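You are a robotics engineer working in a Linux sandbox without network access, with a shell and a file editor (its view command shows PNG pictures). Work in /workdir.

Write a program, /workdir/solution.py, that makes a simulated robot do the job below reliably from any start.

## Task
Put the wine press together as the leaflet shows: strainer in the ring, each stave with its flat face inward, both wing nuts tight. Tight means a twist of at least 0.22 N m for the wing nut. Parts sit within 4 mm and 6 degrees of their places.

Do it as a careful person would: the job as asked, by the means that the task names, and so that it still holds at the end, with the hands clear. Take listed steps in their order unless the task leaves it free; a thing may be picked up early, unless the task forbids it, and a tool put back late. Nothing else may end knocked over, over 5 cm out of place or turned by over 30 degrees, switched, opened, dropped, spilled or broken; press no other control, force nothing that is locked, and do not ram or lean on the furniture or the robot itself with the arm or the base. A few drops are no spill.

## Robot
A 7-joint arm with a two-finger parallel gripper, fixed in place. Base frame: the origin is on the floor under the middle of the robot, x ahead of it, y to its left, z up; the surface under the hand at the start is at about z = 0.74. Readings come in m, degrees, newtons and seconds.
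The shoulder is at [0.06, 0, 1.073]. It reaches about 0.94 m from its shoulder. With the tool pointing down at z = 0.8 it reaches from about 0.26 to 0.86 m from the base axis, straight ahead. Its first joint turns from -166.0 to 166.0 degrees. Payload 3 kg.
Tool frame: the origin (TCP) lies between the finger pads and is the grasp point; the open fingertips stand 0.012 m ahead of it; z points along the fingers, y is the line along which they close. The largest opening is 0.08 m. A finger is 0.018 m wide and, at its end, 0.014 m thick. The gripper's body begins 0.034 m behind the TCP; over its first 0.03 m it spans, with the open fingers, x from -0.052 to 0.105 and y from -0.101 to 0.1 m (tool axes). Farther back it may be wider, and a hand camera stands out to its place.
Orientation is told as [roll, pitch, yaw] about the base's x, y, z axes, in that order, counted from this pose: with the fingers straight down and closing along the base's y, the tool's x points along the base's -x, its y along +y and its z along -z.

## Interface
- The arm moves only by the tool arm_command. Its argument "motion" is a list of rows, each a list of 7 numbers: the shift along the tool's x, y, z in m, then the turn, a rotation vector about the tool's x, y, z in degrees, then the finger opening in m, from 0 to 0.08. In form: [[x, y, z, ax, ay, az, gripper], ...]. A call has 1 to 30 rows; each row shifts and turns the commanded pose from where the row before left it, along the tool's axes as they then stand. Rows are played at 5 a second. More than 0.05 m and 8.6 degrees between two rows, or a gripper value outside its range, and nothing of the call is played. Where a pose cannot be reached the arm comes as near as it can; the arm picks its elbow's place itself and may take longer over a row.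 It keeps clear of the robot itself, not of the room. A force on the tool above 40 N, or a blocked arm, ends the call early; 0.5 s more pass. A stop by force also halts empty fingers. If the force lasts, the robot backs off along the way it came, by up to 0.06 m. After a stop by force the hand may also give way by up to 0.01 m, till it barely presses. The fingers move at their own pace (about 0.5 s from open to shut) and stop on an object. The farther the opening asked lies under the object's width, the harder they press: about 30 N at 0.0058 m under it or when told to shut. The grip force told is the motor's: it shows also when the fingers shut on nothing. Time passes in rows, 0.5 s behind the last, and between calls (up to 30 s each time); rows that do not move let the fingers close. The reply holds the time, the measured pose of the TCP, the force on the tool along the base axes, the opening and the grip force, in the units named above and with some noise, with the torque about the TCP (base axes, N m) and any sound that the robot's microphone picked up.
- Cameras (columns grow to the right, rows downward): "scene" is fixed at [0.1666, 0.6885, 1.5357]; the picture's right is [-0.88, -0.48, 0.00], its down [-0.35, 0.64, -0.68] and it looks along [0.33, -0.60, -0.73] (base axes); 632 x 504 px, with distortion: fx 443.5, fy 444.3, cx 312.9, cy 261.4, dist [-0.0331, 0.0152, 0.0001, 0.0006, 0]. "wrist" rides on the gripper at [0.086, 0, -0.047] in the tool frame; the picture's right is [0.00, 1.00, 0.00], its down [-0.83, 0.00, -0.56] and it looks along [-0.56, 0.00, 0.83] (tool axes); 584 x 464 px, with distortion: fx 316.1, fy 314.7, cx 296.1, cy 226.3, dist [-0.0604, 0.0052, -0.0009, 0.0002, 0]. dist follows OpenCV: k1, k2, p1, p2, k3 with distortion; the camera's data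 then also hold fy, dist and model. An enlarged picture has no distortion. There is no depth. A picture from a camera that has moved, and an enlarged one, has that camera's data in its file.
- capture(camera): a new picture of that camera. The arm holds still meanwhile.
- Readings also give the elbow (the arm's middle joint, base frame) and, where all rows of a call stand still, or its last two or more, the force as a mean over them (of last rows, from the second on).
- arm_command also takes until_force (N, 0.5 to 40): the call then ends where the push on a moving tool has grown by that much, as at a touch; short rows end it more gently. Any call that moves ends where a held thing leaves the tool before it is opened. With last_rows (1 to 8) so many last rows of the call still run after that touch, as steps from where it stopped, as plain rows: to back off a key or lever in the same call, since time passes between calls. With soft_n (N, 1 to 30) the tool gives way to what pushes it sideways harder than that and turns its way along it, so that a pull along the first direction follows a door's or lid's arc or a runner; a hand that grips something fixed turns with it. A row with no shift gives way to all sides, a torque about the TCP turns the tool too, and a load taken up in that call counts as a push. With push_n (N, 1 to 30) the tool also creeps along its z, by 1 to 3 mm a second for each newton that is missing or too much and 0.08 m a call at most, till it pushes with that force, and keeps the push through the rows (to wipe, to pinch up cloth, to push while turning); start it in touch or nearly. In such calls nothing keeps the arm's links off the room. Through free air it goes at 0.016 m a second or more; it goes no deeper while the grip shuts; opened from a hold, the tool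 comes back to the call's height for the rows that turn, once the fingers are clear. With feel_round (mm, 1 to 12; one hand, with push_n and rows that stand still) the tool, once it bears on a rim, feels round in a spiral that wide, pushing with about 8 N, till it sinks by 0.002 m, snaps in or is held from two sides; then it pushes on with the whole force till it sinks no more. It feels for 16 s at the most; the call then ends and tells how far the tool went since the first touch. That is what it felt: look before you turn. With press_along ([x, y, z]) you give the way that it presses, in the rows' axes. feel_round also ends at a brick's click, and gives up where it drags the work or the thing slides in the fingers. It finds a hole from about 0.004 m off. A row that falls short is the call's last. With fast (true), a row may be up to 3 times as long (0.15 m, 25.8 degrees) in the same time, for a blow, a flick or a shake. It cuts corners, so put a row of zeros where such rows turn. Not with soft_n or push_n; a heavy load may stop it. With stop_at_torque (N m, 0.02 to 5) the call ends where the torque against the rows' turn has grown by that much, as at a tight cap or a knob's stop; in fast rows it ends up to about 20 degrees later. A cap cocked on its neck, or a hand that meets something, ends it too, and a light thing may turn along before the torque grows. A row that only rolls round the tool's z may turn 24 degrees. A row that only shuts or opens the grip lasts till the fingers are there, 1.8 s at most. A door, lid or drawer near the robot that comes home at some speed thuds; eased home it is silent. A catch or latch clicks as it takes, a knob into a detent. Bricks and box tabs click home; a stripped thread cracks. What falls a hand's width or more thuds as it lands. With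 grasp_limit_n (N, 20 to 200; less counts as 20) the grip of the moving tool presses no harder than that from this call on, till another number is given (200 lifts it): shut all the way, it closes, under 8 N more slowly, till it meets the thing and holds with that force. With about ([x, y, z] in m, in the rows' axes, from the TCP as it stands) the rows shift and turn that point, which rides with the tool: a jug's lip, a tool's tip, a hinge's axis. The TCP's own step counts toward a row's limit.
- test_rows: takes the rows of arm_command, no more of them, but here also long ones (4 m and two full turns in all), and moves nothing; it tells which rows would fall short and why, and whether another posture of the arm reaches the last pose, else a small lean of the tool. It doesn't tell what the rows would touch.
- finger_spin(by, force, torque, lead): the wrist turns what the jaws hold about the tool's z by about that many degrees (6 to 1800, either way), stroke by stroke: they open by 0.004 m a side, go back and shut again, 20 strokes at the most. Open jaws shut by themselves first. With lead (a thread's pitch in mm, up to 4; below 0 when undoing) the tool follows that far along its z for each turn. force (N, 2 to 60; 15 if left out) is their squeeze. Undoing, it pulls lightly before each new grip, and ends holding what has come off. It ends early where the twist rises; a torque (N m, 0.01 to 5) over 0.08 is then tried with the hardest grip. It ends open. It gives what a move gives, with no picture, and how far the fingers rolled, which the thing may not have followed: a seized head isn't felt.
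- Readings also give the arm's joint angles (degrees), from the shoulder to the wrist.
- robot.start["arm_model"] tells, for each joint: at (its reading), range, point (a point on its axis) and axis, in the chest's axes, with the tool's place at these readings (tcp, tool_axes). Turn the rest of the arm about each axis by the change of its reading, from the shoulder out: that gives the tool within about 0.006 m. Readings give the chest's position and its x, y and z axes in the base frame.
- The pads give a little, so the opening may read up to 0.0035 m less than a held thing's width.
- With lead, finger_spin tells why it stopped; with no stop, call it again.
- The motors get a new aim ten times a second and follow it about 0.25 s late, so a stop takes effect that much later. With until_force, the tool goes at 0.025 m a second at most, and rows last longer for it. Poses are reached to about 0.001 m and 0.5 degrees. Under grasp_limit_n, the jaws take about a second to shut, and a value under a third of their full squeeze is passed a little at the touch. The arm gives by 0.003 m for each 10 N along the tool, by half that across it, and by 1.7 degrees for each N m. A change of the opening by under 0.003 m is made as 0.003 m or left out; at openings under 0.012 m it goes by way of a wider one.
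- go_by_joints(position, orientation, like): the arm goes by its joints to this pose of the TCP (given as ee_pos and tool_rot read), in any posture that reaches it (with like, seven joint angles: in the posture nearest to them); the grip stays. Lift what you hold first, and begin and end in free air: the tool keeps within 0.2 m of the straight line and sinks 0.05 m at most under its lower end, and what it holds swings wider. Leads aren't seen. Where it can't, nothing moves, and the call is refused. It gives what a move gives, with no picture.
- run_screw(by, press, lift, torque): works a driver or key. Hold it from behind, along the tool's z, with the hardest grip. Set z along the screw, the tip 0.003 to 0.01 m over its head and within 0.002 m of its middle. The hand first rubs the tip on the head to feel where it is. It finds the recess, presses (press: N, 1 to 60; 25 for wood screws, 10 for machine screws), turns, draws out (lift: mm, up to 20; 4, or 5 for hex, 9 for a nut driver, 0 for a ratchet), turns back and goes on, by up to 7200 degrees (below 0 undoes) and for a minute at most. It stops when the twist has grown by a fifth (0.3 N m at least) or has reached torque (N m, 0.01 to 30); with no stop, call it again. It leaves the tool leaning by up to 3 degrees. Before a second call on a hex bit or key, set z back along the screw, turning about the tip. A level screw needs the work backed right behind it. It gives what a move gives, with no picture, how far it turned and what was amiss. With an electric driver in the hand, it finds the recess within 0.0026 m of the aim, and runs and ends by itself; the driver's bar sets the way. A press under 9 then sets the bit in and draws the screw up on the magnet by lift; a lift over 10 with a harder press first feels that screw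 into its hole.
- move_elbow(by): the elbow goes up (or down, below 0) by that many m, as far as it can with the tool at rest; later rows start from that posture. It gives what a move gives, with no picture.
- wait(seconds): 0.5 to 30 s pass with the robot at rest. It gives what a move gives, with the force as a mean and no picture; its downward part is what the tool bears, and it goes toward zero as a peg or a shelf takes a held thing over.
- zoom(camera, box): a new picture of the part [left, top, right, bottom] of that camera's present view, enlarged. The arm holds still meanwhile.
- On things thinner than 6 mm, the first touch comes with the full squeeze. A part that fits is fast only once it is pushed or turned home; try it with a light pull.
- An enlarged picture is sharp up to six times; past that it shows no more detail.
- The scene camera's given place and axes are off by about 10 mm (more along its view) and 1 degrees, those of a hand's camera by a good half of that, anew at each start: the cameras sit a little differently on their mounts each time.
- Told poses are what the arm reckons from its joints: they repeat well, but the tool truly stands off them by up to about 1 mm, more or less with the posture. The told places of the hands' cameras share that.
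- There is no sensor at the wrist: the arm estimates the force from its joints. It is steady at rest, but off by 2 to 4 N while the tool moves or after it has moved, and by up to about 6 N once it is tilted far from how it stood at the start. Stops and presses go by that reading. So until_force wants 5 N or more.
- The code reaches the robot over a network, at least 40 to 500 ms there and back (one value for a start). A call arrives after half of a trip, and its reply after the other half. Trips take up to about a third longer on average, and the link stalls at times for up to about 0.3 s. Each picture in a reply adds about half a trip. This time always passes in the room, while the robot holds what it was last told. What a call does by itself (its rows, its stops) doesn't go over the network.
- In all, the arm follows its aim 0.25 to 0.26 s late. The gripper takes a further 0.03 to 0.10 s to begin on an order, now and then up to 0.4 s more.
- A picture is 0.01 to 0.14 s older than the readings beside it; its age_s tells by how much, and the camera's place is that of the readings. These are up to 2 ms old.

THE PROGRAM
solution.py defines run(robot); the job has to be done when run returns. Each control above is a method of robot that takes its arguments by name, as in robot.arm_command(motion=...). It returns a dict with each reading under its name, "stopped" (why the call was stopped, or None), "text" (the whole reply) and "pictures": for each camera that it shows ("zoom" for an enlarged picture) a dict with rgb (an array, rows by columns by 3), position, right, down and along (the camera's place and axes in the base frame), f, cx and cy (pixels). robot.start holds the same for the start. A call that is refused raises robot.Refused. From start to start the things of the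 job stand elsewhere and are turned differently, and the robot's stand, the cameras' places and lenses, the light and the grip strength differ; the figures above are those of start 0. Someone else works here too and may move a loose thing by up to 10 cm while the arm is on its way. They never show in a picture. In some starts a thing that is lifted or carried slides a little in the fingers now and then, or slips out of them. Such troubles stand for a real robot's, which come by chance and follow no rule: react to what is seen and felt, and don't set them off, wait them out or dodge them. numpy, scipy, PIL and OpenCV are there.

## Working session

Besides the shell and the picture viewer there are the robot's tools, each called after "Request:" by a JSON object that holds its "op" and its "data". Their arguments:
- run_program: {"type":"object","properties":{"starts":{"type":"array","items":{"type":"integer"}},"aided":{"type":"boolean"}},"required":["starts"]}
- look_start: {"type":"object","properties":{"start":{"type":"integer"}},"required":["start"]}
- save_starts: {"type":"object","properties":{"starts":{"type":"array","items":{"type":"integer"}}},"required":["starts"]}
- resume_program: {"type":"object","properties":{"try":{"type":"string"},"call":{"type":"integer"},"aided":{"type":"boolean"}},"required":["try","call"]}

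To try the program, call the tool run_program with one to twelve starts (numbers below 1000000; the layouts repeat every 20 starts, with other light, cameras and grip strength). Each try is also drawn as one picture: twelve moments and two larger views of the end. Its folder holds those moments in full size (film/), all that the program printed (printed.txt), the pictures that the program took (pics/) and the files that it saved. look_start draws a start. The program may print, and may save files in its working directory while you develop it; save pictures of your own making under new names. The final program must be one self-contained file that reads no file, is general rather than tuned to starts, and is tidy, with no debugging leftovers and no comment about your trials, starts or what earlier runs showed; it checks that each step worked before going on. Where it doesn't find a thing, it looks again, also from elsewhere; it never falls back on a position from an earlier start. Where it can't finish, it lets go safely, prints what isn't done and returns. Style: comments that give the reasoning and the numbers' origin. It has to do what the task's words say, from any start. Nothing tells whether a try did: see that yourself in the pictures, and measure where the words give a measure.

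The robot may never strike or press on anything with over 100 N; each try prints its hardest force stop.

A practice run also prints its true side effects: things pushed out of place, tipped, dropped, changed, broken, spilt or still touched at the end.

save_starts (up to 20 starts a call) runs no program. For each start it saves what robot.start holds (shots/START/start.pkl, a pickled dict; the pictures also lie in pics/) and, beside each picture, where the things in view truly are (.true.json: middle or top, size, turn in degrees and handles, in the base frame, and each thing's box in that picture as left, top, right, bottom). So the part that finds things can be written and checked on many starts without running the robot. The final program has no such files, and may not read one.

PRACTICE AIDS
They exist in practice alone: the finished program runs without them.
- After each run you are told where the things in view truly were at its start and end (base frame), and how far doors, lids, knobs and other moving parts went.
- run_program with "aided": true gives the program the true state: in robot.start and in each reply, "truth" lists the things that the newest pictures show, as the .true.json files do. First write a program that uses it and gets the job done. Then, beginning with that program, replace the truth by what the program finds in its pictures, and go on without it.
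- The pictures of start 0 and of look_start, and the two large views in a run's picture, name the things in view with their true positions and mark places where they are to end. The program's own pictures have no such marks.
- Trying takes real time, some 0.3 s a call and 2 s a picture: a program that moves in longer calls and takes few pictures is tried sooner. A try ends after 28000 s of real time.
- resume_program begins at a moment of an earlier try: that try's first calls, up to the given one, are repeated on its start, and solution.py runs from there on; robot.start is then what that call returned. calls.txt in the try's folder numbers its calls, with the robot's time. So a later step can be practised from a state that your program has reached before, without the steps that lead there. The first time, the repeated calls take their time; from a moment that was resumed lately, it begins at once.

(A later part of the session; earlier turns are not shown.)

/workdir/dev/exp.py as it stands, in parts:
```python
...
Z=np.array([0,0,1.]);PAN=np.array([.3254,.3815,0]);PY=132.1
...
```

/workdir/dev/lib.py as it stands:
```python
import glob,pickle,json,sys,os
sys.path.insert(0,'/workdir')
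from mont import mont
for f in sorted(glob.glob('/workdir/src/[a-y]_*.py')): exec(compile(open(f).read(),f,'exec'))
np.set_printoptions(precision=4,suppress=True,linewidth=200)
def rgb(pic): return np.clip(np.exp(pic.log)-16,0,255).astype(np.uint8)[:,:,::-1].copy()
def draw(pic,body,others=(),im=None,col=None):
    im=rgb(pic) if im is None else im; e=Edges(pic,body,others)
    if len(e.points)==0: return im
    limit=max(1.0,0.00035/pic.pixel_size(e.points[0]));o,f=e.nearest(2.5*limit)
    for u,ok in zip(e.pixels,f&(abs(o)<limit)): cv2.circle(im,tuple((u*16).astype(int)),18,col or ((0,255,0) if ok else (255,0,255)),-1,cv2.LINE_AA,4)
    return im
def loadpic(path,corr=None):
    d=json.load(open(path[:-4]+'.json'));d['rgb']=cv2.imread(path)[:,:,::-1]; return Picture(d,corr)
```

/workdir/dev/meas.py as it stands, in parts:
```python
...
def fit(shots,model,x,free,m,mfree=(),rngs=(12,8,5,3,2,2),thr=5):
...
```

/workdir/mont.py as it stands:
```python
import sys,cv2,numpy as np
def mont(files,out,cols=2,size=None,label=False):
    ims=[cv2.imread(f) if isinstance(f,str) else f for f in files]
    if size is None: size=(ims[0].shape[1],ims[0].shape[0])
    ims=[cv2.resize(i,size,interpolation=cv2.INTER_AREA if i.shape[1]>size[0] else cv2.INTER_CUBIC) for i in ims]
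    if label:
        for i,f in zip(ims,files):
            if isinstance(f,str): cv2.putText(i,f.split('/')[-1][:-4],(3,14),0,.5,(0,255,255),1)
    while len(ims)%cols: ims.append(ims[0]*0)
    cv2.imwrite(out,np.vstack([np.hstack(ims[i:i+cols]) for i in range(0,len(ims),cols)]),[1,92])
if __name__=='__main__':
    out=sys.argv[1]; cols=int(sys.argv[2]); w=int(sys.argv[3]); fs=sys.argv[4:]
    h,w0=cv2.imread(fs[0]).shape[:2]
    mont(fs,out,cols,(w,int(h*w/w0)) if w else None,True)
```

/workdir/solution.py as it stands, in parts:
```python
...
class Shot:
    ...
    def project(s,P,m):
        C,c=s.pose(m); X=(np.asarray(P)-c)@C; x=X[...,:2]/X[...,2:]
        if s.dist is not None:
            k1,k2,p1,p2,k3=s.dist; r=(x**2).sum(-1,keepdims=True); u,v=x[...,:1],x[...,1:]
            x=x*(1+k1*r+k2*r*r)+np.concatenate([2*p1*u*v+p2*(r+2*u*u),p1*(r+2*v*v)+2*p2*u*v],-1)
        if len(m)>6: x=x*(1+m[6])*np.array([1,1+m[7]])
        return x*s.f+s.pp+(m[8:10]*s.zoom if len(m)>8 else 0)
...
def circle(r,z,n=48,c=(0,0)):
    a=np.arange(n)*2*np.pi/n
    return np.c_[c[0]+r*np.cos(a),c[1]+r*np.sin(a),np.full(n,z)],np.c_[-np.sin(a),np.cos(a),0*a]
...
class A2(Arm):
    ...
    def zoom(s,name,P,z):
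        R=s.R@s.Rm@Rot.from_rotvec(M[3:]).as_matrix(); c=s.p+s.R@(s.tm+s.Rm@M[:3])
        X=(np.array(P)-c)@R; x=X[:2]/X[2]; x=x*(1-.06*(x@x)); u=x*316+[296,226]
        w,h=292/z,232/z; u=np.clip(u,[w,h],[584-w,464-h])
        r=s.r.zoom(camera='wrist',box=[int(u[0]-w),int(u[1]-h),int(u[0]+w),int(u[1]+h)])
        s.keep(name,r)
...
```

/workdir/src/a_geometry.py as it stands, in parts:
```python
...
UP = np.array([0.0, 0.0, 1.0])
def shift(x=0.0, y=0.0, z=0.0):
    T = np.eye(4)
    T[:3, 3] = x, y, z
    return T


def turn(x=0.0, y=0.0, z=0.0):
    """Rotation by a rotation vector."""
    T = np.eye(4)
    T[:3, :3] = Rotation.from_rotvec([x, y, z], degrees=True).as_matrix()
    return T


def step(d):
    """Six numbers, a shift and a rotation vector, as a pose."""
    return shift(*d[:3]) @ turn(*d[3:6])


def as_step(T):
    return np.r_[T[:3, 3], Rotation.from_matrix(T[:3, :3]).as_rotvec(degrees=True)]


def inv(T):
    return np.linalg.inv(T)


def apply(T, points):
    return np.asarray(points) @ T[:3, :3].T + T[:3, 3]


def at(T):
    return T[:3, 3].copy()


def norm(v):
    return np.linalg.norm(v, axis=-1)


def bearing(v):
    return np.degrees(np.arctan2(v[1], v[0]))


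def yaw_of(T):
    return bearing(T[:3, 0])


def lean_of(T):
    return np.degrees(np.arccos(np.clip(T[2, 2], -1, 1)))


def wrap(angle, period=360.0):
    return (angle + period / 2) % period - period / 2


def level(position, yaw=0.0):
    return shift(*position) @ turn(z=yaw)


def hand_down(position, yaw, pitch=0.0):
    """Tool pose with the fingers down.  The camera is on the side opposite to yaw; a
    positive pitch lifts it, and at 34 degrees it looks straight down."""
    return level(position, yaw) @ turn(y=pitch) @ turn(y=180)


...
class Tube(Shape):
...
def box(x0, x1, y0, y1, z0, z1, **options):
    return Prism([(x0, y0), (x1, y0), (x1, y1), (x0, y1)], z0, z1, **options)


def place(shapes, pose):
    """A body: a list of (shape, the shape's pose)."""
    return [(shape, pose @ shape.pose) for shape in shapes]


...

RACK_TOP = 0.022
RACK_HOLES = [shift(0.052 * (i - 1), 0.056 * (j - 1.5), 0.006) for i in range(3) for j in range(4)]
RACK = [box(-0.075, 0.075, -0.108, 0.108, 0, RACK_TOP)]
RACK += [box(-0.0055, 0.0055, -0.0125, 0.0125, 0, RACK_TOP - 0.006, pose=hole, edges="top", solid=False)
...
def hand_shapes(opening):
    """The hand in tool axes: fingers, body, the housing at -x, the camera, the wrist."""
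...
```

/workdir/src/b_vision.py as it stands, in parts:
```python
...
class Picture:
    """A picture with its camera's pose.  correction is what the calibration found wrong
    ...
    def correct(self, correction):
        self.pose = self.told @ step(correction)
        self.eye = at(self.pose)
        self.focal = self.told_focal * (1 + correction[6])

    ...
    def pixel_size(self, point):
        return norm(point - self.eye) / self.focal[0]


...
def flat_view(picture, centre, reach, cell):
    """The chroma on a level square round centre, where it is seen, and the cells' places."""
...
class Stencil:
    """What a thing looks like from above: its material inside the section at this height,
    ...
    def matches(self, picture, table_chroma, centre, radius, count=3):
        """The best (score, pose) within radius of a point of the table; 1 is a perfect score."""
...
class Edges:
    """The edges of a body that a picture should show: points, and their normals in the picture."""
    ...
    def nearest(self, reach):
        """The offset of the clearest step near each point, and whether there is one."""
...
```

View /workdir/v/a.jpg

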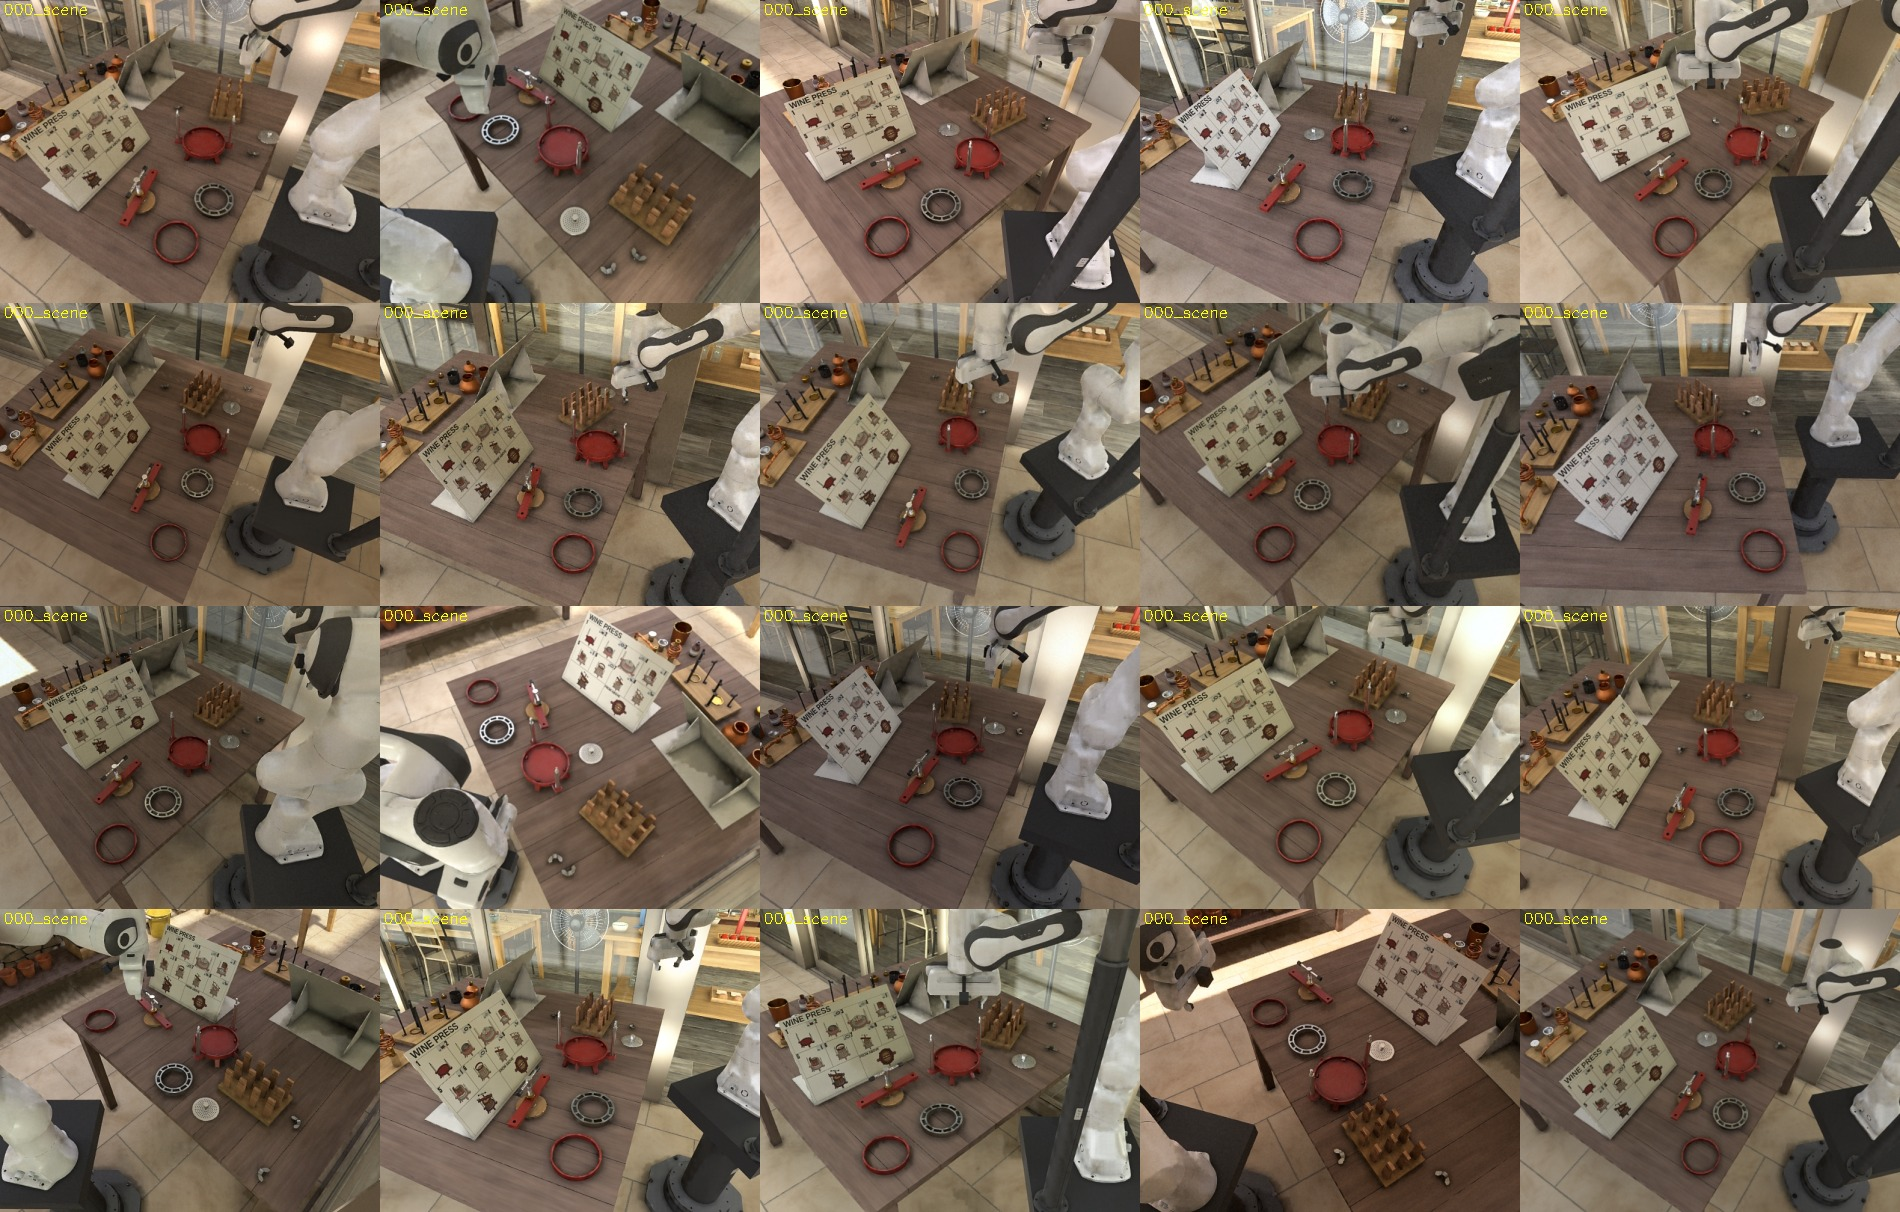

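```bash
cd /workdir; python3 - <<'E'
s=open('src/a_geometry.py').read()
s=s.replace("RACK_TOP = 0.022\n","RACK_TOP = 0.0217\n").replace("box(-0.075, 0.075, -0.108, 0.108, 0, RACK_TOP)","box(-0.072, 0.072, -0.1092, 0.1092, 0, RACK_TOP)")
open('src/a_geometry.py','w').write(s)
E
cat > src/c_arm.py <<'E'


# ------------------------------------------------------------------------------ arm

class Trouble(Exception):
    """A step did not work out."""


ROW_SHIFT, ROW_TURN = 0.045, 8.0   # a little under what a row may do
LANDING = 0.003   # the arm ignores the last millimetre of an aim, unless a longer row leads there


def between(A, B, share):
    T = A @ turn(*(share * as_step(inv(A) @ B)[3:]))
    T[:3, 3] = at(A) + share * (at(B) - at(A))
    return T


def line(A, B, pace=ROW_SHIFT):
    """Poses from A to B, one for each row."""
    d = as_step(inv(A) @ B)
    n = int(np.ceil(max(norm(d[:3]) / pace, norm(d[3:]) / ROW_TURN, 1)))
    return [between(A, B, (i + 1) / n) for i in range(n)]


def polar(T):
    """Bearing, radius and height of a tool pose, then its yaw and its lean as counted from that
    bearing.  The wrist turns from -100 to 190 degrees of yaw, so yaws are kept round 45."""
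    way = bearing(at(T))
    T = turn(z=-way) @ T @ turn(y=180)
    axis = np.cross(UP, T[:3, 2])
    lean = axis / (norm(axis) + 1e-12) * lean_of(T)
    return np.r_[way, T[0, 3], T[2, 3], wrap(yaw_of(turn(*-lean) @ T) - 45) + 45, lean[:2]]


def from_polar(p):
    return turn(z=p[0]) @ shift(p[1], 0, p[2]) @ turn(p[4], p[5]) @ turn(z=p[3]) @ turn(y=180)


def arc(A, B):
    """Poses from A to B round the robot's base, which is the way the joints like to go."""
    a, b = polar(A), polar(B)
    for n in itertools.count(1):
        poses = [from_polar(a + (b - a) * i / n) for i in range(n + 1)]
        if all(len(line(*pair)) == 1 for pair in zip(poses, poses[1:])):
            return poses[1:]


class Arm:
    """Moves the tool by poses of the base frame, and takes wrist pictures."""

    def __init__(self, robot):
        self.robot = robot
        self.bias = np.zeros(3)          # from the told tool to the frame of the wrist pictures
        self.correction = np.zeros(7)
        self.opening = 0.08
        self.note(robot.start)
        self.aim = self.pose             # the commanded pose, which the rows count from
        self.mount = inv(self.pose) @ Picture(robot.start["pictures"]["wrist"]).told
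        self.lens = Picture(robot.start["pictures"]["wrist"])

    def note(self, reply):
        self.reply = reply
        self.pose = shift(*(np.array(reply["ee_pos"]) + self.bias))
        self.pose[:3, :3] = Rotation.from_euler("xyz", reply["tool_rot"], degrees=True).as_matrix()
        self.pose = self.pose @ turn(y=180)
        self.width = reply["gripper_width"]
        self.force = np.array(reply["contact_force"])

    def rows(self, poses):
        return [[*map(float, as_step(inv(A) @ B)), float(self.opening)] for A, B in zip([self.aim, *poses], poses)]

    def play(self, poses, **options):
        """Go through the poses; False if the call was stopped on the way."""
        for first in range(0, len(poses), 30):
            part = poses[first:first + 30]
            self.note(self.robot.arm_command(motion=self.rows(part), **options))
            miss = as_step(inv(part[-1]) @ self.pose)
            if self.reply["stopped"] or norm(miss[:3]) > 0.008 or norm(miss[3:]) > 3:
                self.aim = self.pose
                return False
            self.aim = part[-1]
        return True

    def path(self, *poses, pace=ROW_SHIFT):
        """Straight lines through the poses, with a short last row."""
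        out = [self.aim]
        for pose in poses:
            out += line(out[-1], pose, pace)
        last = norm(at(out[-1]) - at(out[-2]))
        if last > 2 * LANDING:
            out.insert(-1, between(out[-2], out[-1], 1 - LANDING / last))
        return out[1:]

    def go(self, *poses, pace=ROW_SHIFT):
        if not self.play(self.path(*poses, pace=pace)):
            raise Trouble(f"the arm did not get to its aim ({self.reply['stopped'] or 'out of reach'})")

    def feel(self, pose, force=6.0):
        """Go slowly toward a pose; True if the tool met something on the way."""
        return not self.play(line(self.aim, pose, LANDING), until_force=force)

    def grip(self, opening):
        self.opening = opening
        self.play([self.aim])
        self.rest()

    def rest(self):
        self.play([self.aim, self.aim])

    def eye_pose(self, pose):
        return pose @ self.mount @ step(self.correction)

    def view(self, target, yaw, pitch, distance):
        """The tool pose that has a point in the middle of the picture."""
        eye = self.eye_pose(hand_down([0, 0, 0], yaw, pitch))
        return hand_down(target - apply(eye, [0, 0, distance]), yaw, pitch)

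    def picture(self, points=None):
        """A wrist picture, enlarged so that it just shows the points."""
        if points is None:
            data = self.robot.capture(camera="wrist")["pictures"]["wrist"]
        else:
            self.lens.told = self.pose @ self.mount
            self.lens.correct(self.correction)
            pixels, size = self.lens.project(points).clip(0, self.lens.size), self.lens.size
            # Past six times an enlargement shows no more detail.
            half = size / 2 * np.clip((np.ptp(pixels, axis=0) / size).max(), 1 / 6, 0.98)
            middle = np.clip((pixels.min(0) + pixels.max(0)) / 2, half, size - half)
            data = self.robot.zoom(camera="wrist", box=[int(v) for v in (*(middle - half), *(middle + half))])
            data = data["pictures"]["zoom"]
        picture = Picture(data, self.correction)
        picture.screen = place(hand_shapes(self.width)[:4], self.pose)
        return picture
E
cat > dev/dbg.py <<'E'


# ---- development only
import pickle, time
np.set_printoptions(precision=4,suppress=True,linewidth=200)
SHOTS=[]
def rgb(pic): return np.clip(np.exp(pic.log)-16,0,255).astype(np.uint8)[:,:,::-1].copy()
def draw(pic,body,others=(),im=None,col=None):
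    im=rgb(pic) if im is None else im
    if not body: return im
    e=Edges(pic,body,others)
    if len(e.points)==0: return im
    limit=max(1.0,0.00035/pic.pixel_size(e.points[0]));o,f=e.nearest(2.5*limit)
    for u,ok in zip(e.pixels,f&(abs(o)<limit)): cv2.circle(im,tuple((u*16).astype(int)),18,col or ((0,255,0) if ok else (255,0,255)),-1,cv2.LINE_AA,4)
    return im
def snap(name,pic,body=(),others=()):
    cv2.imwrite(f'{len(SHOTS):03d}_{name}.jpg',draw(pic,body,others));SHOTS.append(name)
def say(a,*t):
    l=a.reply;e=as_step(inv(a.aim)@a.pose)
    print(*t,'| t',l['time'],'p',at(a.pose),'e',(e[:3]*1e3).round(1),e[3:].round(1),'F',l['contact_force'],'T',l['ft_torque'],'w',l['gripper_width'],(l['stopped'] or '')[:60])
def P(T): return f'[{at(T).round(4)} yaw {yaw_of(T):.1f} lean {lean_of(T):.1f}]'
def around(p,r): return np.asarray(p)+r*np.vstack([np.eye(3),-np.eye(3)])
E
cat > dev/e1.py <<'E'
def run(robot):
    a=Arm(robot); w=robot.start['pictures']['wrist']; S=[('start',w,robot.start['ee_pos'],robot.start['tool_rot'])]
    az=bearing(at(a.pose))
    a.go(shift(z=1.15-a.pose[2,3])@a.pose); say(a,'up')
    sc=robot.start['pictures']['scene']
    print(robot.test_rows(motion=[[0,0,.1,0,0,0,.08],[-.7,0,0,0,0,0,.08]]))
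    print(robot.test_rows(motion=[[0,0,.1,0,0,0,.08],[-.1,0,0,0,0,0,.08]]))
    print(robot.test_rows(motion=[[0,0,.1,0,0,0,.08],[0,0,0,0,0,170,.08],[0,0,0,0,0,100,.08]]))
    for d in (-45,0,45):
        T=a.view(apply(turn(z=PANAZ(robot)+d),[.58,0,.74]),PANAZ(robot)+d,24,.5)
        a.play(arc(a.aim,T)); a.rest(); say(a,'view',a.reply['joint angles'])
        r=robot.capture(camera='wrist'); S.append((d,r['pictures']['wrist'],r['ee_pos'],r['tool_rot']))
    pickle.dump(S,open('S.pkl','wb'))
def PANAZ(robot):
    T=robot.start['truth'];T=T['things'] if isinstance(T,dict) else T
    return [bearing(t['centre']) for t in T if 'pan' in t['name']][0]
E
cat > mk.sh <<'E'
#!/bin/sh
cd /workdir; cat src/[a-y]_*.py "$@" > solution.py; python3 -m py_compile solution.py
E
chmod +x mk.sh; ./mk.sh dev/dbg.py dev/e1.py
```

```text
(no output)
```

Request:
{"op": "run_program", "data": {"starts": [11,15], "aided": true}}

```text
start 11: the program crashed; ended at 4 s after 7 calls; force stops 0; side effects: none; picture: runs/010_start11/film.png
truly, at the start (base frame, m): press pan middle [0.335, 0.39, 0.838], turned 132.0 degrees; stave ring middle [0.084, 0.487, 0.75], turned -53.0 degrees; round strainer middle [0.472, 0.5, 0.756], turned -40.0 degrees; oak stave middle [0.523, 0.258, 0.798], turned -119.0 degrees; oak stave middle [0.572, 0.231, 0.798], turned -119.0 degrees; oak stave middle [0.621, 0.204, 0.798], turned -119.0 degrees; oak stave middle [0.67, 0.177, 0.798], turned -119.0 degrees; oak stave middle [0.548, 0.303, 0.798], turned -119.0 degrees; oak stave middle [0.597, 0.276, 0.798], turned -119.0 degrees; oak stave middle [0.646, 0.249, 0.798], turned -119.0 degrees; oak stave middle [0.695, 0.223, 0.798], turned -119.0 degrees; oak stave middle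 [0.573, 0.349, 0.798], turned -119.0 degrees; oak stave middle [0.622, 0.322, 0.798], turned -119.0 degrees; oak stave middle [0.671, 0.295, 0.798], turned -119.0 degrees; oak stave middle [0.72, 0.268, 0.798], turned -119.0 degrees; basket hoop middle [-0.059, 0.661, 0.749], turned -144.0 degrees
truly, at the end (base frame, m): press pan middle [0.335, 0.39, 0.838], turned 132.0 degrees; round strainer middle [0.472, 0.5, 0.756], turned -40.0 degrees; oak stave middle [0.523, 0.258, 0.798], turned -119.0 degrees; oak stave middle [0.572, 0.231, 0.798], turned -119.0 degrees; oak stave middle [0.621, 0.204, 0.798], turned -119.0 degrees; oak stave middle [0.67, 0.177, 0.798], turned -119.0 degrees; oak stave middle [0.548, 0.303, 0.798], turned -119.0 degrees; oak stave middle [0.597, 0.276, 0.798], turned -119.0 degrees; oak stave middle [0.646, 0.249, 0.798], turned -119.0 degrees; oak stave middle [0.695, 0.223, 0.798], turned -119.0 degrees; oak stave middle [0.573, 0.349, 0.798], turned -119.0 degrees; oak stave middle [0.622, 0.322, 0.798], turned -119.0 degrees; oak stave middle [0.671, 0.295, 0.798], turned -119.0 degrees; oak stave middle [0.72, 0.268, 0.798], turned -119.0 degrees; basket hoop middle [-0.059, 0.661, 0.749], turned -144.0 degrees; press crossbar middle [0.204, 0.636, 0.803], turned -55.0 degrees
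 0.258, 0.798], 'size': [0.013, 0.024, 0.105], 'yaw': -119.0, 'tilt': 0, 'foot_top_z': [0.746, 0.851]}, {'name': 'oak stave', 'centre': [0.572, 0.231, 0.798], 'size': [0.013, 0.024, 0.105], 'yaw': -119.0, 'tilt': 0, 'foot_top_z': [0.746, 0.851]}, {'name': 'oak stave', 'centre': [0.621, 0.204, 0.798], 'size': [0.013, 0.024, 0.105], 'yaw': -119.0, 'tilt': 0, 'foot_top_z': [0.746, 0.851]}, {'name': 'oak stave', 'centre': [0.67, 0.177, 0.798], 'size': [0.013, 0.024, 0.105], 'yaw': -119.0, 'tilt': 0, 'foot_top_z': [0.746, 0.851]}, {'name': 'oak stave', 'centre': [0.548, 0.303, 0.798], 'size': [0.013, 0.024, 0.105], 'yaw': -119.0, 'tilt': 0, 'foot_top_z': [0.746, 0.851]}, {'name': 'oak stave', 'centre': [0.597, 0.276, 0.798], 'size': [0.013, 0.024, 0.105], 'yaw': -119.0, 'tilt': 0, 'foot_top_z': [0.746, 0.851]}, {'name': 'oak stave', 'centre': [0.646, 0.249, 0.798], 'size': [0.013, 0.024, 0.105], 'yaw': -119.0, 'tilt': 0, 'foot_top_z': [0.746, 0.851]}, {'name': 'oak stave', 'centre': [0.695, 0.223, 0.798], 'size': [0.013, 0.024, 0.105], 'yaw': -119.0, 'tilt': 0, 'foot_top_z': [0.746, 0.851]}, {'name': 'oak stave', 'centre': [0.573, 0.349, 0.798], 'size': [0.013, 0.024, 0.105], 'yaw': -119.0, 'tilt': 0, 'foot_top_z': [0.746, 0.851]}, {'name': 'oak stave', 'centre': [0.622, 0.322, 0.798], 'size': [0.013, 0.024, 0.105], 'yaw': -119.0, 'tilt': 0, 'foot_top_z': [0.746, 0.851]}, {'name': 'oak stave', 'centre': [0.671, 0.295, 0.798], 'size': [0.013, 0.024, 0.105], 'yaw': -119.0, 'tilt': 0, 'foot_top_z': [0.746, 0.851]}, {'name': 'oak stave', 'centre': [0.72, 0.268, 0.798], 'size': [0.013, 0.024, 0.105], 'yaw': -119.0, 'tilt': 0, 'foot_top_z': [0.746, 0.851]}, {'name': 'basket hoop', 'centre': [-0.059, 0.661, 0.749], 'size': [0.137, 0.137, 0.018], 'yaw': -144.0, 'tilt': 0, 'foot_top_z':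 [0.74, 0.758]}], 'pictures': {}}
view [9.3, 3.7, -4.6, 99.4, 0.5, 101.1, 0.1] | t 3.9 p [0.549  0.043  1.1523] e [-0.2  0.1  0.5] [-0.1  0.1 -0.2] F [-2.4, -0.3, -0.3] T [-0.12, -0.35, -0.05] w 0.0799 
Traceback (most recent call last):
  File "solution.py", line 677, in run
    r=robot.capture(camera='wrist'); S.append((d,r['pictures']['wrist'],r['ee_pos'],r['tool_rot']))
                                                                        ~^^^^^^^^^^
KeyError: 'ee_pos'

start 15: the program crashed; ended at 8 s after 7 calls; force stops 0; side effects: none; picture: runs/010_start15/film.png
truly, at the start (base frame, m): press pan middle [0.592, 0.445, 0.838], turned 46.0 degrees; stave ring middle [0.421, 0.298, 0.75], turned 39.0 degrees; round strainer middle [0.533, 0.175, 0.756], turned -175.0 degrees; oak stave middle [0.612, 0.257, 0.798], turned -135.0 degrees; oak stave middle [0.652, 0.217, 0.798], turned -135.0 degrees; oak stave middle [0.691, 0.178, 0.798], turned -135.0 degrees; oak stave middle [0.731, 0.138, 0.798], turned -135.0 degrees; oak stave middle [0.649, 0.294, 0.798], turned -135.0 degrees; oak stave middle [0.689, 0.254, 0.798], turned -135.0 degrees; oak stave middle [0.728, 0.214, 0.798], turned -135.0 degrees; oak stave middle [0.768, 0.175, 0.798], turned -135.0 degrees; oak stave middle [0.686, 0.331, 0.798], turned -135.0 degrees; oak stave middle [0.725, 0.291, 0.798], turned -135.0 degrees; oak stave middle [0.765, 0.251, 0.798], turned -135.0 degrees; oak stave middle [0.804, 0.211, 0.798], turned -135.0 degrees; basket hoop middle [0.086, 0.627, 0.749], turned -25.0 degrees
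truly, at the end (base frame, m): press pan middle [0.592, 0.445, 0.838], turned 46.0 degrees; stave ring middle [0.421, 0.298, 0.75], turned 39.0 degrees; round strainer middle [0.533, 0.175, 0.756], turned -175.0 degrees; oak stave middle [0.612, 0.257, 0.798], turned -135.0 degrees; oak stave middle [0.652, 0.217, 0.798], turned -135.0 degrees; oak stave middle [0.691, 0.178, 0.798], turned -135.0 degrees; oak stave middle [0.731, 0.138, 0.798], turned -135.0 degrees; oak stave middle [0.649, 0.294, 0.798], turned -135.0 degrees; oak stave middle [0.689, 0.254, 0.798], turned -135.0 degrees; oak stave middle [0.728, 0.214, 0.798], turned -135.0 degrees; oak stave middle [0.768, 0.175, 0.798], turned -135.0 degrees; oak stave middle [0.686, 0.331, 0.798], turned -135.0 degrees; oak stave middle [0.725, 0.291, 0.798], turned -135.0 degrees; oak stave middle [0.765, 0.251, 0.798], turned -135.0 degrees; oak stave middle [0.804, 0.211, 0.798], turned -135.0 degrees; basket hoop middle [0.086, 0.627, 0.749], turned -25.0 degrees
12, 0.257, 0.798], 'size': [0.013, 0.024, 0.105], 'yaw': -135.0, 'tilt': 0, 'foot_top_z': [0.746, 0.851]}, {'name': 'oak stave', 'centre': [0.652, 0.217, 0.798], 'size': [0.013, 0.024, 0.105], 'yaw': -135.0, 'tilt': 0, 'foot_top_z': [0.746, 0.851]}, {'name': 'oak stave', 'centre': [0.691, 0.178, 0.798], 'size': [0.013, 0.024, 0.105], 'yaw': -135.0, 'tilt': 0, 'foot_top_z': [0.746, 0.851]}, {'name': 'oak stave', 'centre': [0.731, 0.138, 0.798], 'size': [0.013, 0.024, 0.105], 'yaw': -135.0, 'tilt': 0, 'foot_top_z': [0.746, 0.851]}, {'name': 'oak stave', 'centre': [0.649, 0.294, 0.798], 'size': [0.013, 0.024, 0.105], 'yaw': -135.0, 'tilt': 0, 'foot_top_z': [0.746, 0.851]}, {'name': 'oak stave', 'centre': [0.689, 0.254, 0.798], 'size': [0.013, 0.024,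 0.105], 'yaw': -135.0, 'tilt': 0, 'foot_top_z': [0.746, 0.851]}, {'name': 'oak stave', 'centre': [0.728, 0.214, 0.798], 'size': [0.013, 0.024, 0.105], 'yaw': -135.0, 'tilt': 0, 'foot_top_z': [0.746, 0.851]}, {'name': 'oak stave', 'centre': [0.768, 0.175, 0.798], 'size': [0.013, 0.024, 0.105], 'yaw': -135.0, 'tilt': 0, 'foot_top_z': [0.746, 0.851]}, {'name': 'oak stave', 'centre': [0.686, 0.331, 0.798], 'size': [0.013, 0.024, 0.105], 'yaw': -135.0, 'tilt': 0, 'foot_top_z': [0.746, 0.851]}, {'name': 'oak stave', 'centre': [0.725, 0.291, 0.798], 'size': [0.013, 0.024, 0.105], 'yaw': -135.0, 'tilt': 0, 'foot_top_z': [0.746, 0.851]}, {'name': 'oak stave', 'centre': [0.765, 0.251, 0.798], 'size': [0.013, 0.024, 0.105], 'yaw': -135.0, 'tilt': 0, 'foot_top_z': [0.746, 0.851]}, {'name': 'oak stave', 'centre': [0.804, 0.211, 0.798], 'size': [0.013, 0.024, 0.105], 'yaw': -135.0, 'tilt': 0, 'foot_top_z': [0.746, 0.851]}, {'name': 'basket hoop', 'centre': [0.086, 0.627, 0.749], 'size': [0.137, 0.137, 0.018], 'yaw': -25.0, 'tilt': 0, 'foot_top_z': [0.74, 0.758]}], 'pictures': {}}
view [20.1, 4.1, -29.8, 99.3, 1.1, 101.2, -1.9] | t 7.6 p [ 0.5451 -0.0749  1.1536] e [ 0.1  0.5 -0.2] [0.1 0.  0.1] F [0.8, 0.1, 2.7] T [0.05, 0.01, 0.16] w 0.0799 
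Traceback (most recent call last):
  File "solution.py", line 677, in run
    r=robot.capture(camera='wrist'); S.append((d,r['pictures']['wrist'],r['ee_pos'],r['tool_rot']))
                                                                        ~^^^^^^^^^^
KeyError: 'ee_pos'
```

```bash
cd /workdir; sed "s/'truth'.*//" runs/010_start11/printed.txt | cut -c1-900 | head -5; cat runs/010_start15/calls.txt | cut -c1-250
```

```text
up | t 1.0 p [ 0.3722 -0.0239  1.1499] e [ 0.2 -0.1  0.1] [0. 0. 0.] F [-0.1, -0.1, 0.8] T [-0.04, -0.17, 0.1] w 0.0799 
{'stopped': None, 'text': 'would fall short: row 2 (row 2: the arm is stretched; short by 0.229 m and 0.0 degrees; no clear posture reaches the last pose from here)', 'would fall short': 'row 2 (row 2: the arm is stretched; short by 0.229 m and 0.0 degrees; no clear posture reaches the last pose from here)', 
{'stopped': None, 'text': 'every row is in reach', 'every row is in reach': '', 
{'stopped': None, 'text': 'would fall short: row 3 (row 3: joint 2, 7 at its end (1 is at the shoulder); short by 0.001 m and 88.0 degrees; another posture of the arm reaches the last pose)', 'would fall short': 'row 3 (row 3: joint 2, 7 at its end (1 is at the shoulder); short by 0.001 m and 88.0 degrees; another posture of the arm reaches the last pose)', 
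view [9.3, 3.7, -4.6, 99.4, 0.5, 101.1, 0.1] | t 3.9 p [0.549  0.043  1.1523] e [-0.2  0.1  0.5] [-0.1  0.1 -0.2] F [-2.4, -0.3, -0.3] T [-0.12, -0.35, -0.05] w 0.0799 
1 1.4 s arm_command
2 1.5 s test_rows
3 1.6 s test_rows
4 1.7 s test_rows
5 5.9 s arm_command
6 7.6 s arm_command
7 7.7 s capture
```

```bash
cd /workdir; cat > dev/e2a.py <<'E'
TABLE=.74
LYING=shift(-.012,0,HUB_RADIUS)@turn(y=90)@turn(z=90)
def travel(a,T,h=1.1):
    up=lambda X: shift(z=max(0,h-X[2,3]))@X
    p=line(a.aim,up(a.aim))+arc(up(a.aim),up(T))
    assert a.play(p),a.reply['text'][:300]
    a.go(T)
def measure(a,name,shapes,T,spread,r,others=(),frame=None,n=1):
    a.rest(); pic=a.picture(around(apply(T,[0,0,.012]),r))
    D,q=fit([pic],place(shapes,T),T if frame is None else frame,spread,others); T=D@T
    snap(name,pic,place(shapes,T),others); print(name,P(T),round(q,2)); return T
def setup(robot):
    a=Arm(robot); a.bias=np.array([-.0009,-.0006,.0001]); a.note(robot.start); a.aim=a.pose
    a.mount=inv(a.pose)@a.lens.told; a.correction=np.array([-.0006,-.0011,.0006,.35,-.2,-.55,0])
    return a
def tchroma(pic,c):
    col,seen,_=flat_view(pic,c,.2,.004); return np.median(col[seen],0)
def put_bar(a,pan):
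    st=Stencil(CROSSBAR,.04,'red',180,.14); B=level([.2033,.6346,TABLE],124.7)
    travel(a,a.view(at(B),124.7,20,.4)); a.rest(); pic=a.picture(); m=st.matches(pic,tchroma(pic,at(B)),at(B),.12); print('bar',[(round(s,2),P(T)) for s,T in m])
    B=m[0][1]; B=B@turn(z=180*(abs(wrap(yaw_of(B)-124.7))>90))
    a.opening=.05; a.go(a.view(apply(B,[0,0,.05]),yaw_of(B),20,.27)); B=measure(a,'bar',CROSSBAR,B,[.004,.004,0,0,0,3],.14)
    G=hand_down([0,0,HANDLE_HEIGHT],0); a.go(shift(z=.04)@B@G); a.go(B@G); a.grip(0); say(a,'bar gripped')
    a.go(shift(z=.02)@a.aim,pace=.01); S=pan@shift(z=POST_SHOULDER-BAR_BOTTOM)@G
    travel(a,shift(z=.03)@S); a.feel(shift(z=-.006)@S); say(a,'bar down'); a.grip(.05); a.go(shift(z=.06)@a.aim)
    return pan@shift(z=POST_SHOULDER-BAR_BOTTOM)
def about(c,ang,T): return shift(*c)@turn(z=ang)@shift(*-np.array(c))@T
E
cat > dev/e2.py <<'E'
def run(robot):
    a=setup(robot); pan=level([.3254,.3815,TABLE],132.1); bar=put_bar(a,pan); press=place(PAN,pan)+place(CROSSBAR,bar)
    c=np.array([.485,.065,TABLE]); a.opening=.06
    travel(a,a.view(c,8,30,.3)); a.rest(); pic=a.picture(around(c,.12)); snap('nuts',pic)
    st=Stencil(place(NUT,LYING) ,HUB_RADIUS,'steel',360,.034,gap=.003,cell=.001); m=st.matches(pic,tchroma(pic,c),c,.08); print([(round(s,2),P(T)) for s,T in m])
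    F=m[0][1]; a.go(a.view(at(F),8,30,.2)); N=measure(a,'nut',NUT,F@LYING,[.002,.002,0,6,3,6],.035,frame=F@shift(z=HUB_RADIUS))
    way=bearing(N[:3,2]); print('wings toward',way)
    G=hand_down(apply(N,[0,0,WING_MIDDLE])*[1,1,0]+UP*(TABLE+.0162),way,45)
    pre=G@shift(z=-.05); travel(a,pre,.95); N=measure(a,'nut',NUT,N,[.002,.002,.001,3,3,3],.035)
    G=hand_down(apply(N,[0,0,WING_MIDDLE])*[1,1,0]+UP*(TABLE+.0162),bearing(N[:3,2]),45)
    a.go(G@shift(z=-.012)); print(a.feel(G)); a.grip(0); say(a,'nut gripped'); H=inv(a.pose)@N
    a.go(shift(z=.04)@a.aim,pace=.02); N=measure(a,'held',NUT,a.pose@H,[.001,.001,.001,3,3,3],.035); print('slid',as_step(inv(a.pose@H)@N)); H=inv(a.pose)@N
    stud=apply(pan,[-POST_X,0,STUD_TOP]); 
    def toolat(z,yaw):
        for k in (90,-90):
            T=level(stud+UP*z,yaw+k)@inv(H)
            if abs(wrap(polar(T)[3]+polar(T)[0]-yaw))<60: return T
    T=toolat(.012,132+35); print('tool',polar(T)); travel(a,shift(z=.03)@T); a.go(T)
    N=measure(a,'above',NUT,a.pose@H,[.001,.001,.001,3,3,3],.04); print('slid',as_step(inv(a.pose@H)@N)); H=inv(a.pose)@N
    pan2=measure(a,'pan',PAN+[Tube(0,.001,0,.001,edges=None)],pan,[.001,.001,.001,0,0,0],.001,others=place(CROSSBAR,bar)) if 0 else None
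    T=toolat(.004,132+35); a.go(T); a.rest(); say(a,'above'); snap('above',a.picture(around(stud,.035)),place(NUT,a.pose@H)+press)
    print(a.feel(shift(z=-.012)@T,6)); a.rest(); say(a,'touch'); print('nut bottom over stud top',at(a.pose@H)-stud)
    N=measure(a,'touch',NUT,a.pose@H,[.001,.001,.001,3,3,3],.035,others=press)
    for k in range(3):
        T=shift(z=-.001)@a.aim if k==0 else a.aim
        a.play([about(stud,-7.5*(i+1),T) for i in range(4)]); a.rest(); say(a,'turned',k); print(at(a.pose@H)-stud)
    N=measure(a,'turned',NUT,a.pose@H,[.001,.001,.001,3,3,3],.035,others=press)
    a.grip(.06); say(a,'open'); N=measure(a,'open',NUT,N,[.001,.001,.001,3,3,3],.035,others=press); print(at(N)-stud)
    a.go(a.aim@shift(z=-.03)); N=measure(a,'back',NUT,N,[.001,.001,.001,3,3,3],.035,others=press); print(at(N)-stud)
    a.opening=.08
    look=a.view(stud+UP*.01,132,-25,.16)
    FING=shift(0,-.047,-.012)
    def finger(p): return hand_down(p,132,-4)@FING
    for rnd in range(5):
        a.go(shift(z=.04)@a.aim); a.go(look); N=measure(a,'look',NUT,N,[.0005,.0005,.0015,2,2,40],.035,others=press); print('height',at(N)-stud,yaw_of(N))
        y0=yaw_of(N)+90; z=N[2,3]+HUB_HEIGHT+.003; R=.014
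        pt=lambda ang,dz=0: finger(np.r_[stud[:2]+R*np.array([np.cos(np.radians(ang)),np.sin(np.radians(ang))]),z+dz])
        a.go(pt(y0,.03)); print(a.feel(pt(y0))); say(a,'crank start')
        n=24; ok=a.play([pt(y0-30*(i+1),-.00125*(i+1)/12) for i in range(n)],until_force=9); a.rest(); say(a,'cranked',ok); print(a.reply['text'][:200] if not ok else '')
        f=apply(a.pose,[0,.047,.012])-stud; print('finger at',f,bearing(f))
        snap('crank',a.picture(around(stud,.05)))
        N=level(at(N)-UP*.0025*ok,bearing(f)-45)
    a.go(shift(z=.04)@a.aim); a.go(look); N=measure(a,'look',NUT,N,[.0005,.0005,.0015,2,2,40],.035,others=press); print('height',at(N)-stud,yaw_of(N))
E
./mk.sh dev/dbg.py dev/e2a.py dev/e2.py; cd dev; python3 - <<'E'
from lib import *
import time
t=time.time();LYING=shift(-.012,0,HUB_RADIUS)@turn(y=90)@turn(z=90)
st=Stencil(place(NUT,LYING) ,HUB_RADIUS,'steel',360,.034,gap=.003,cell=.001);print(time.time()-t,len(st.yaws),st.masks[0][0].sum())
M=np.r_[-0.0006,-0.0011,0.0006,np.degrees([0.0061,-0.0034,-0.0096]),0]
S=pickle.load(open('../runs/005_start11/shots.pkl','rb'));Z={n:Picture(w,M) for n,p,R,w in S}
ims=[]
for n,c in(('nutA0',[.458,.078,.74]),('nutB0',[.512,.05,.74])):
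    c=np.array(c);pic=Z[n];col,seen,_=flat_view(pic,c,.2,.004);m=st.matches(pic,np.median(col[seen],0),c,.02);print([(s,at(T),yaw_of(T)) for s,T in m][:1],time.time()-t)
    F=m[0][1];D,q=fit([pic],place(NUT,F@LYING),F@shift(z=HUB_RADIUS),[.002,.002,0,6,3,6]);print(q,as_step(inv(F)@D@F));ims.append(draw(pic,place(NUT,D@F@LYING)))
mont(ims,'../v/a.jpg',2,500)
E
sed -i 's/Stencil(CROSSBAR,/Stencil(place(CROSSBAR,np.eye(4)),/' e2a.py; ../mk.sh dev/dbg.py dev/e2a.py dev/e2.py
```

```text
0.10029196739196777 72 520.0
[(np.float32(0.92241114), array([0.457, 0.079, 0.74 ]), np.float64(-66.7804224918728))] 0.6209695339202881
0.8620689655172413 [ 0.      0.0007  0.      0.6928  0.2816 -0.2579]
[(np.float32(0.9167576), array([0.513, 0.052, 0.74 ]), np.float64(126.38774892591687))] 0.8691174983978271
0.8454935622317596 [ 0.0009 -0.0002  0.      0.2196  0.5373  1.566 ]Traceback (most recent call last):
  File "<stdin>", line 11, in <module>
  File "/workdir/mont.py", line 5, in mont
    ims=[cv2.resize(i,size,interpolation=cv2.INTER_AREA if i.shape[1]>size[0] else cv2.INTER_CUBIC) for i in ims]
                                                                      ~~~~^^^
TypeError: 'int' object is not subscriptable
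```

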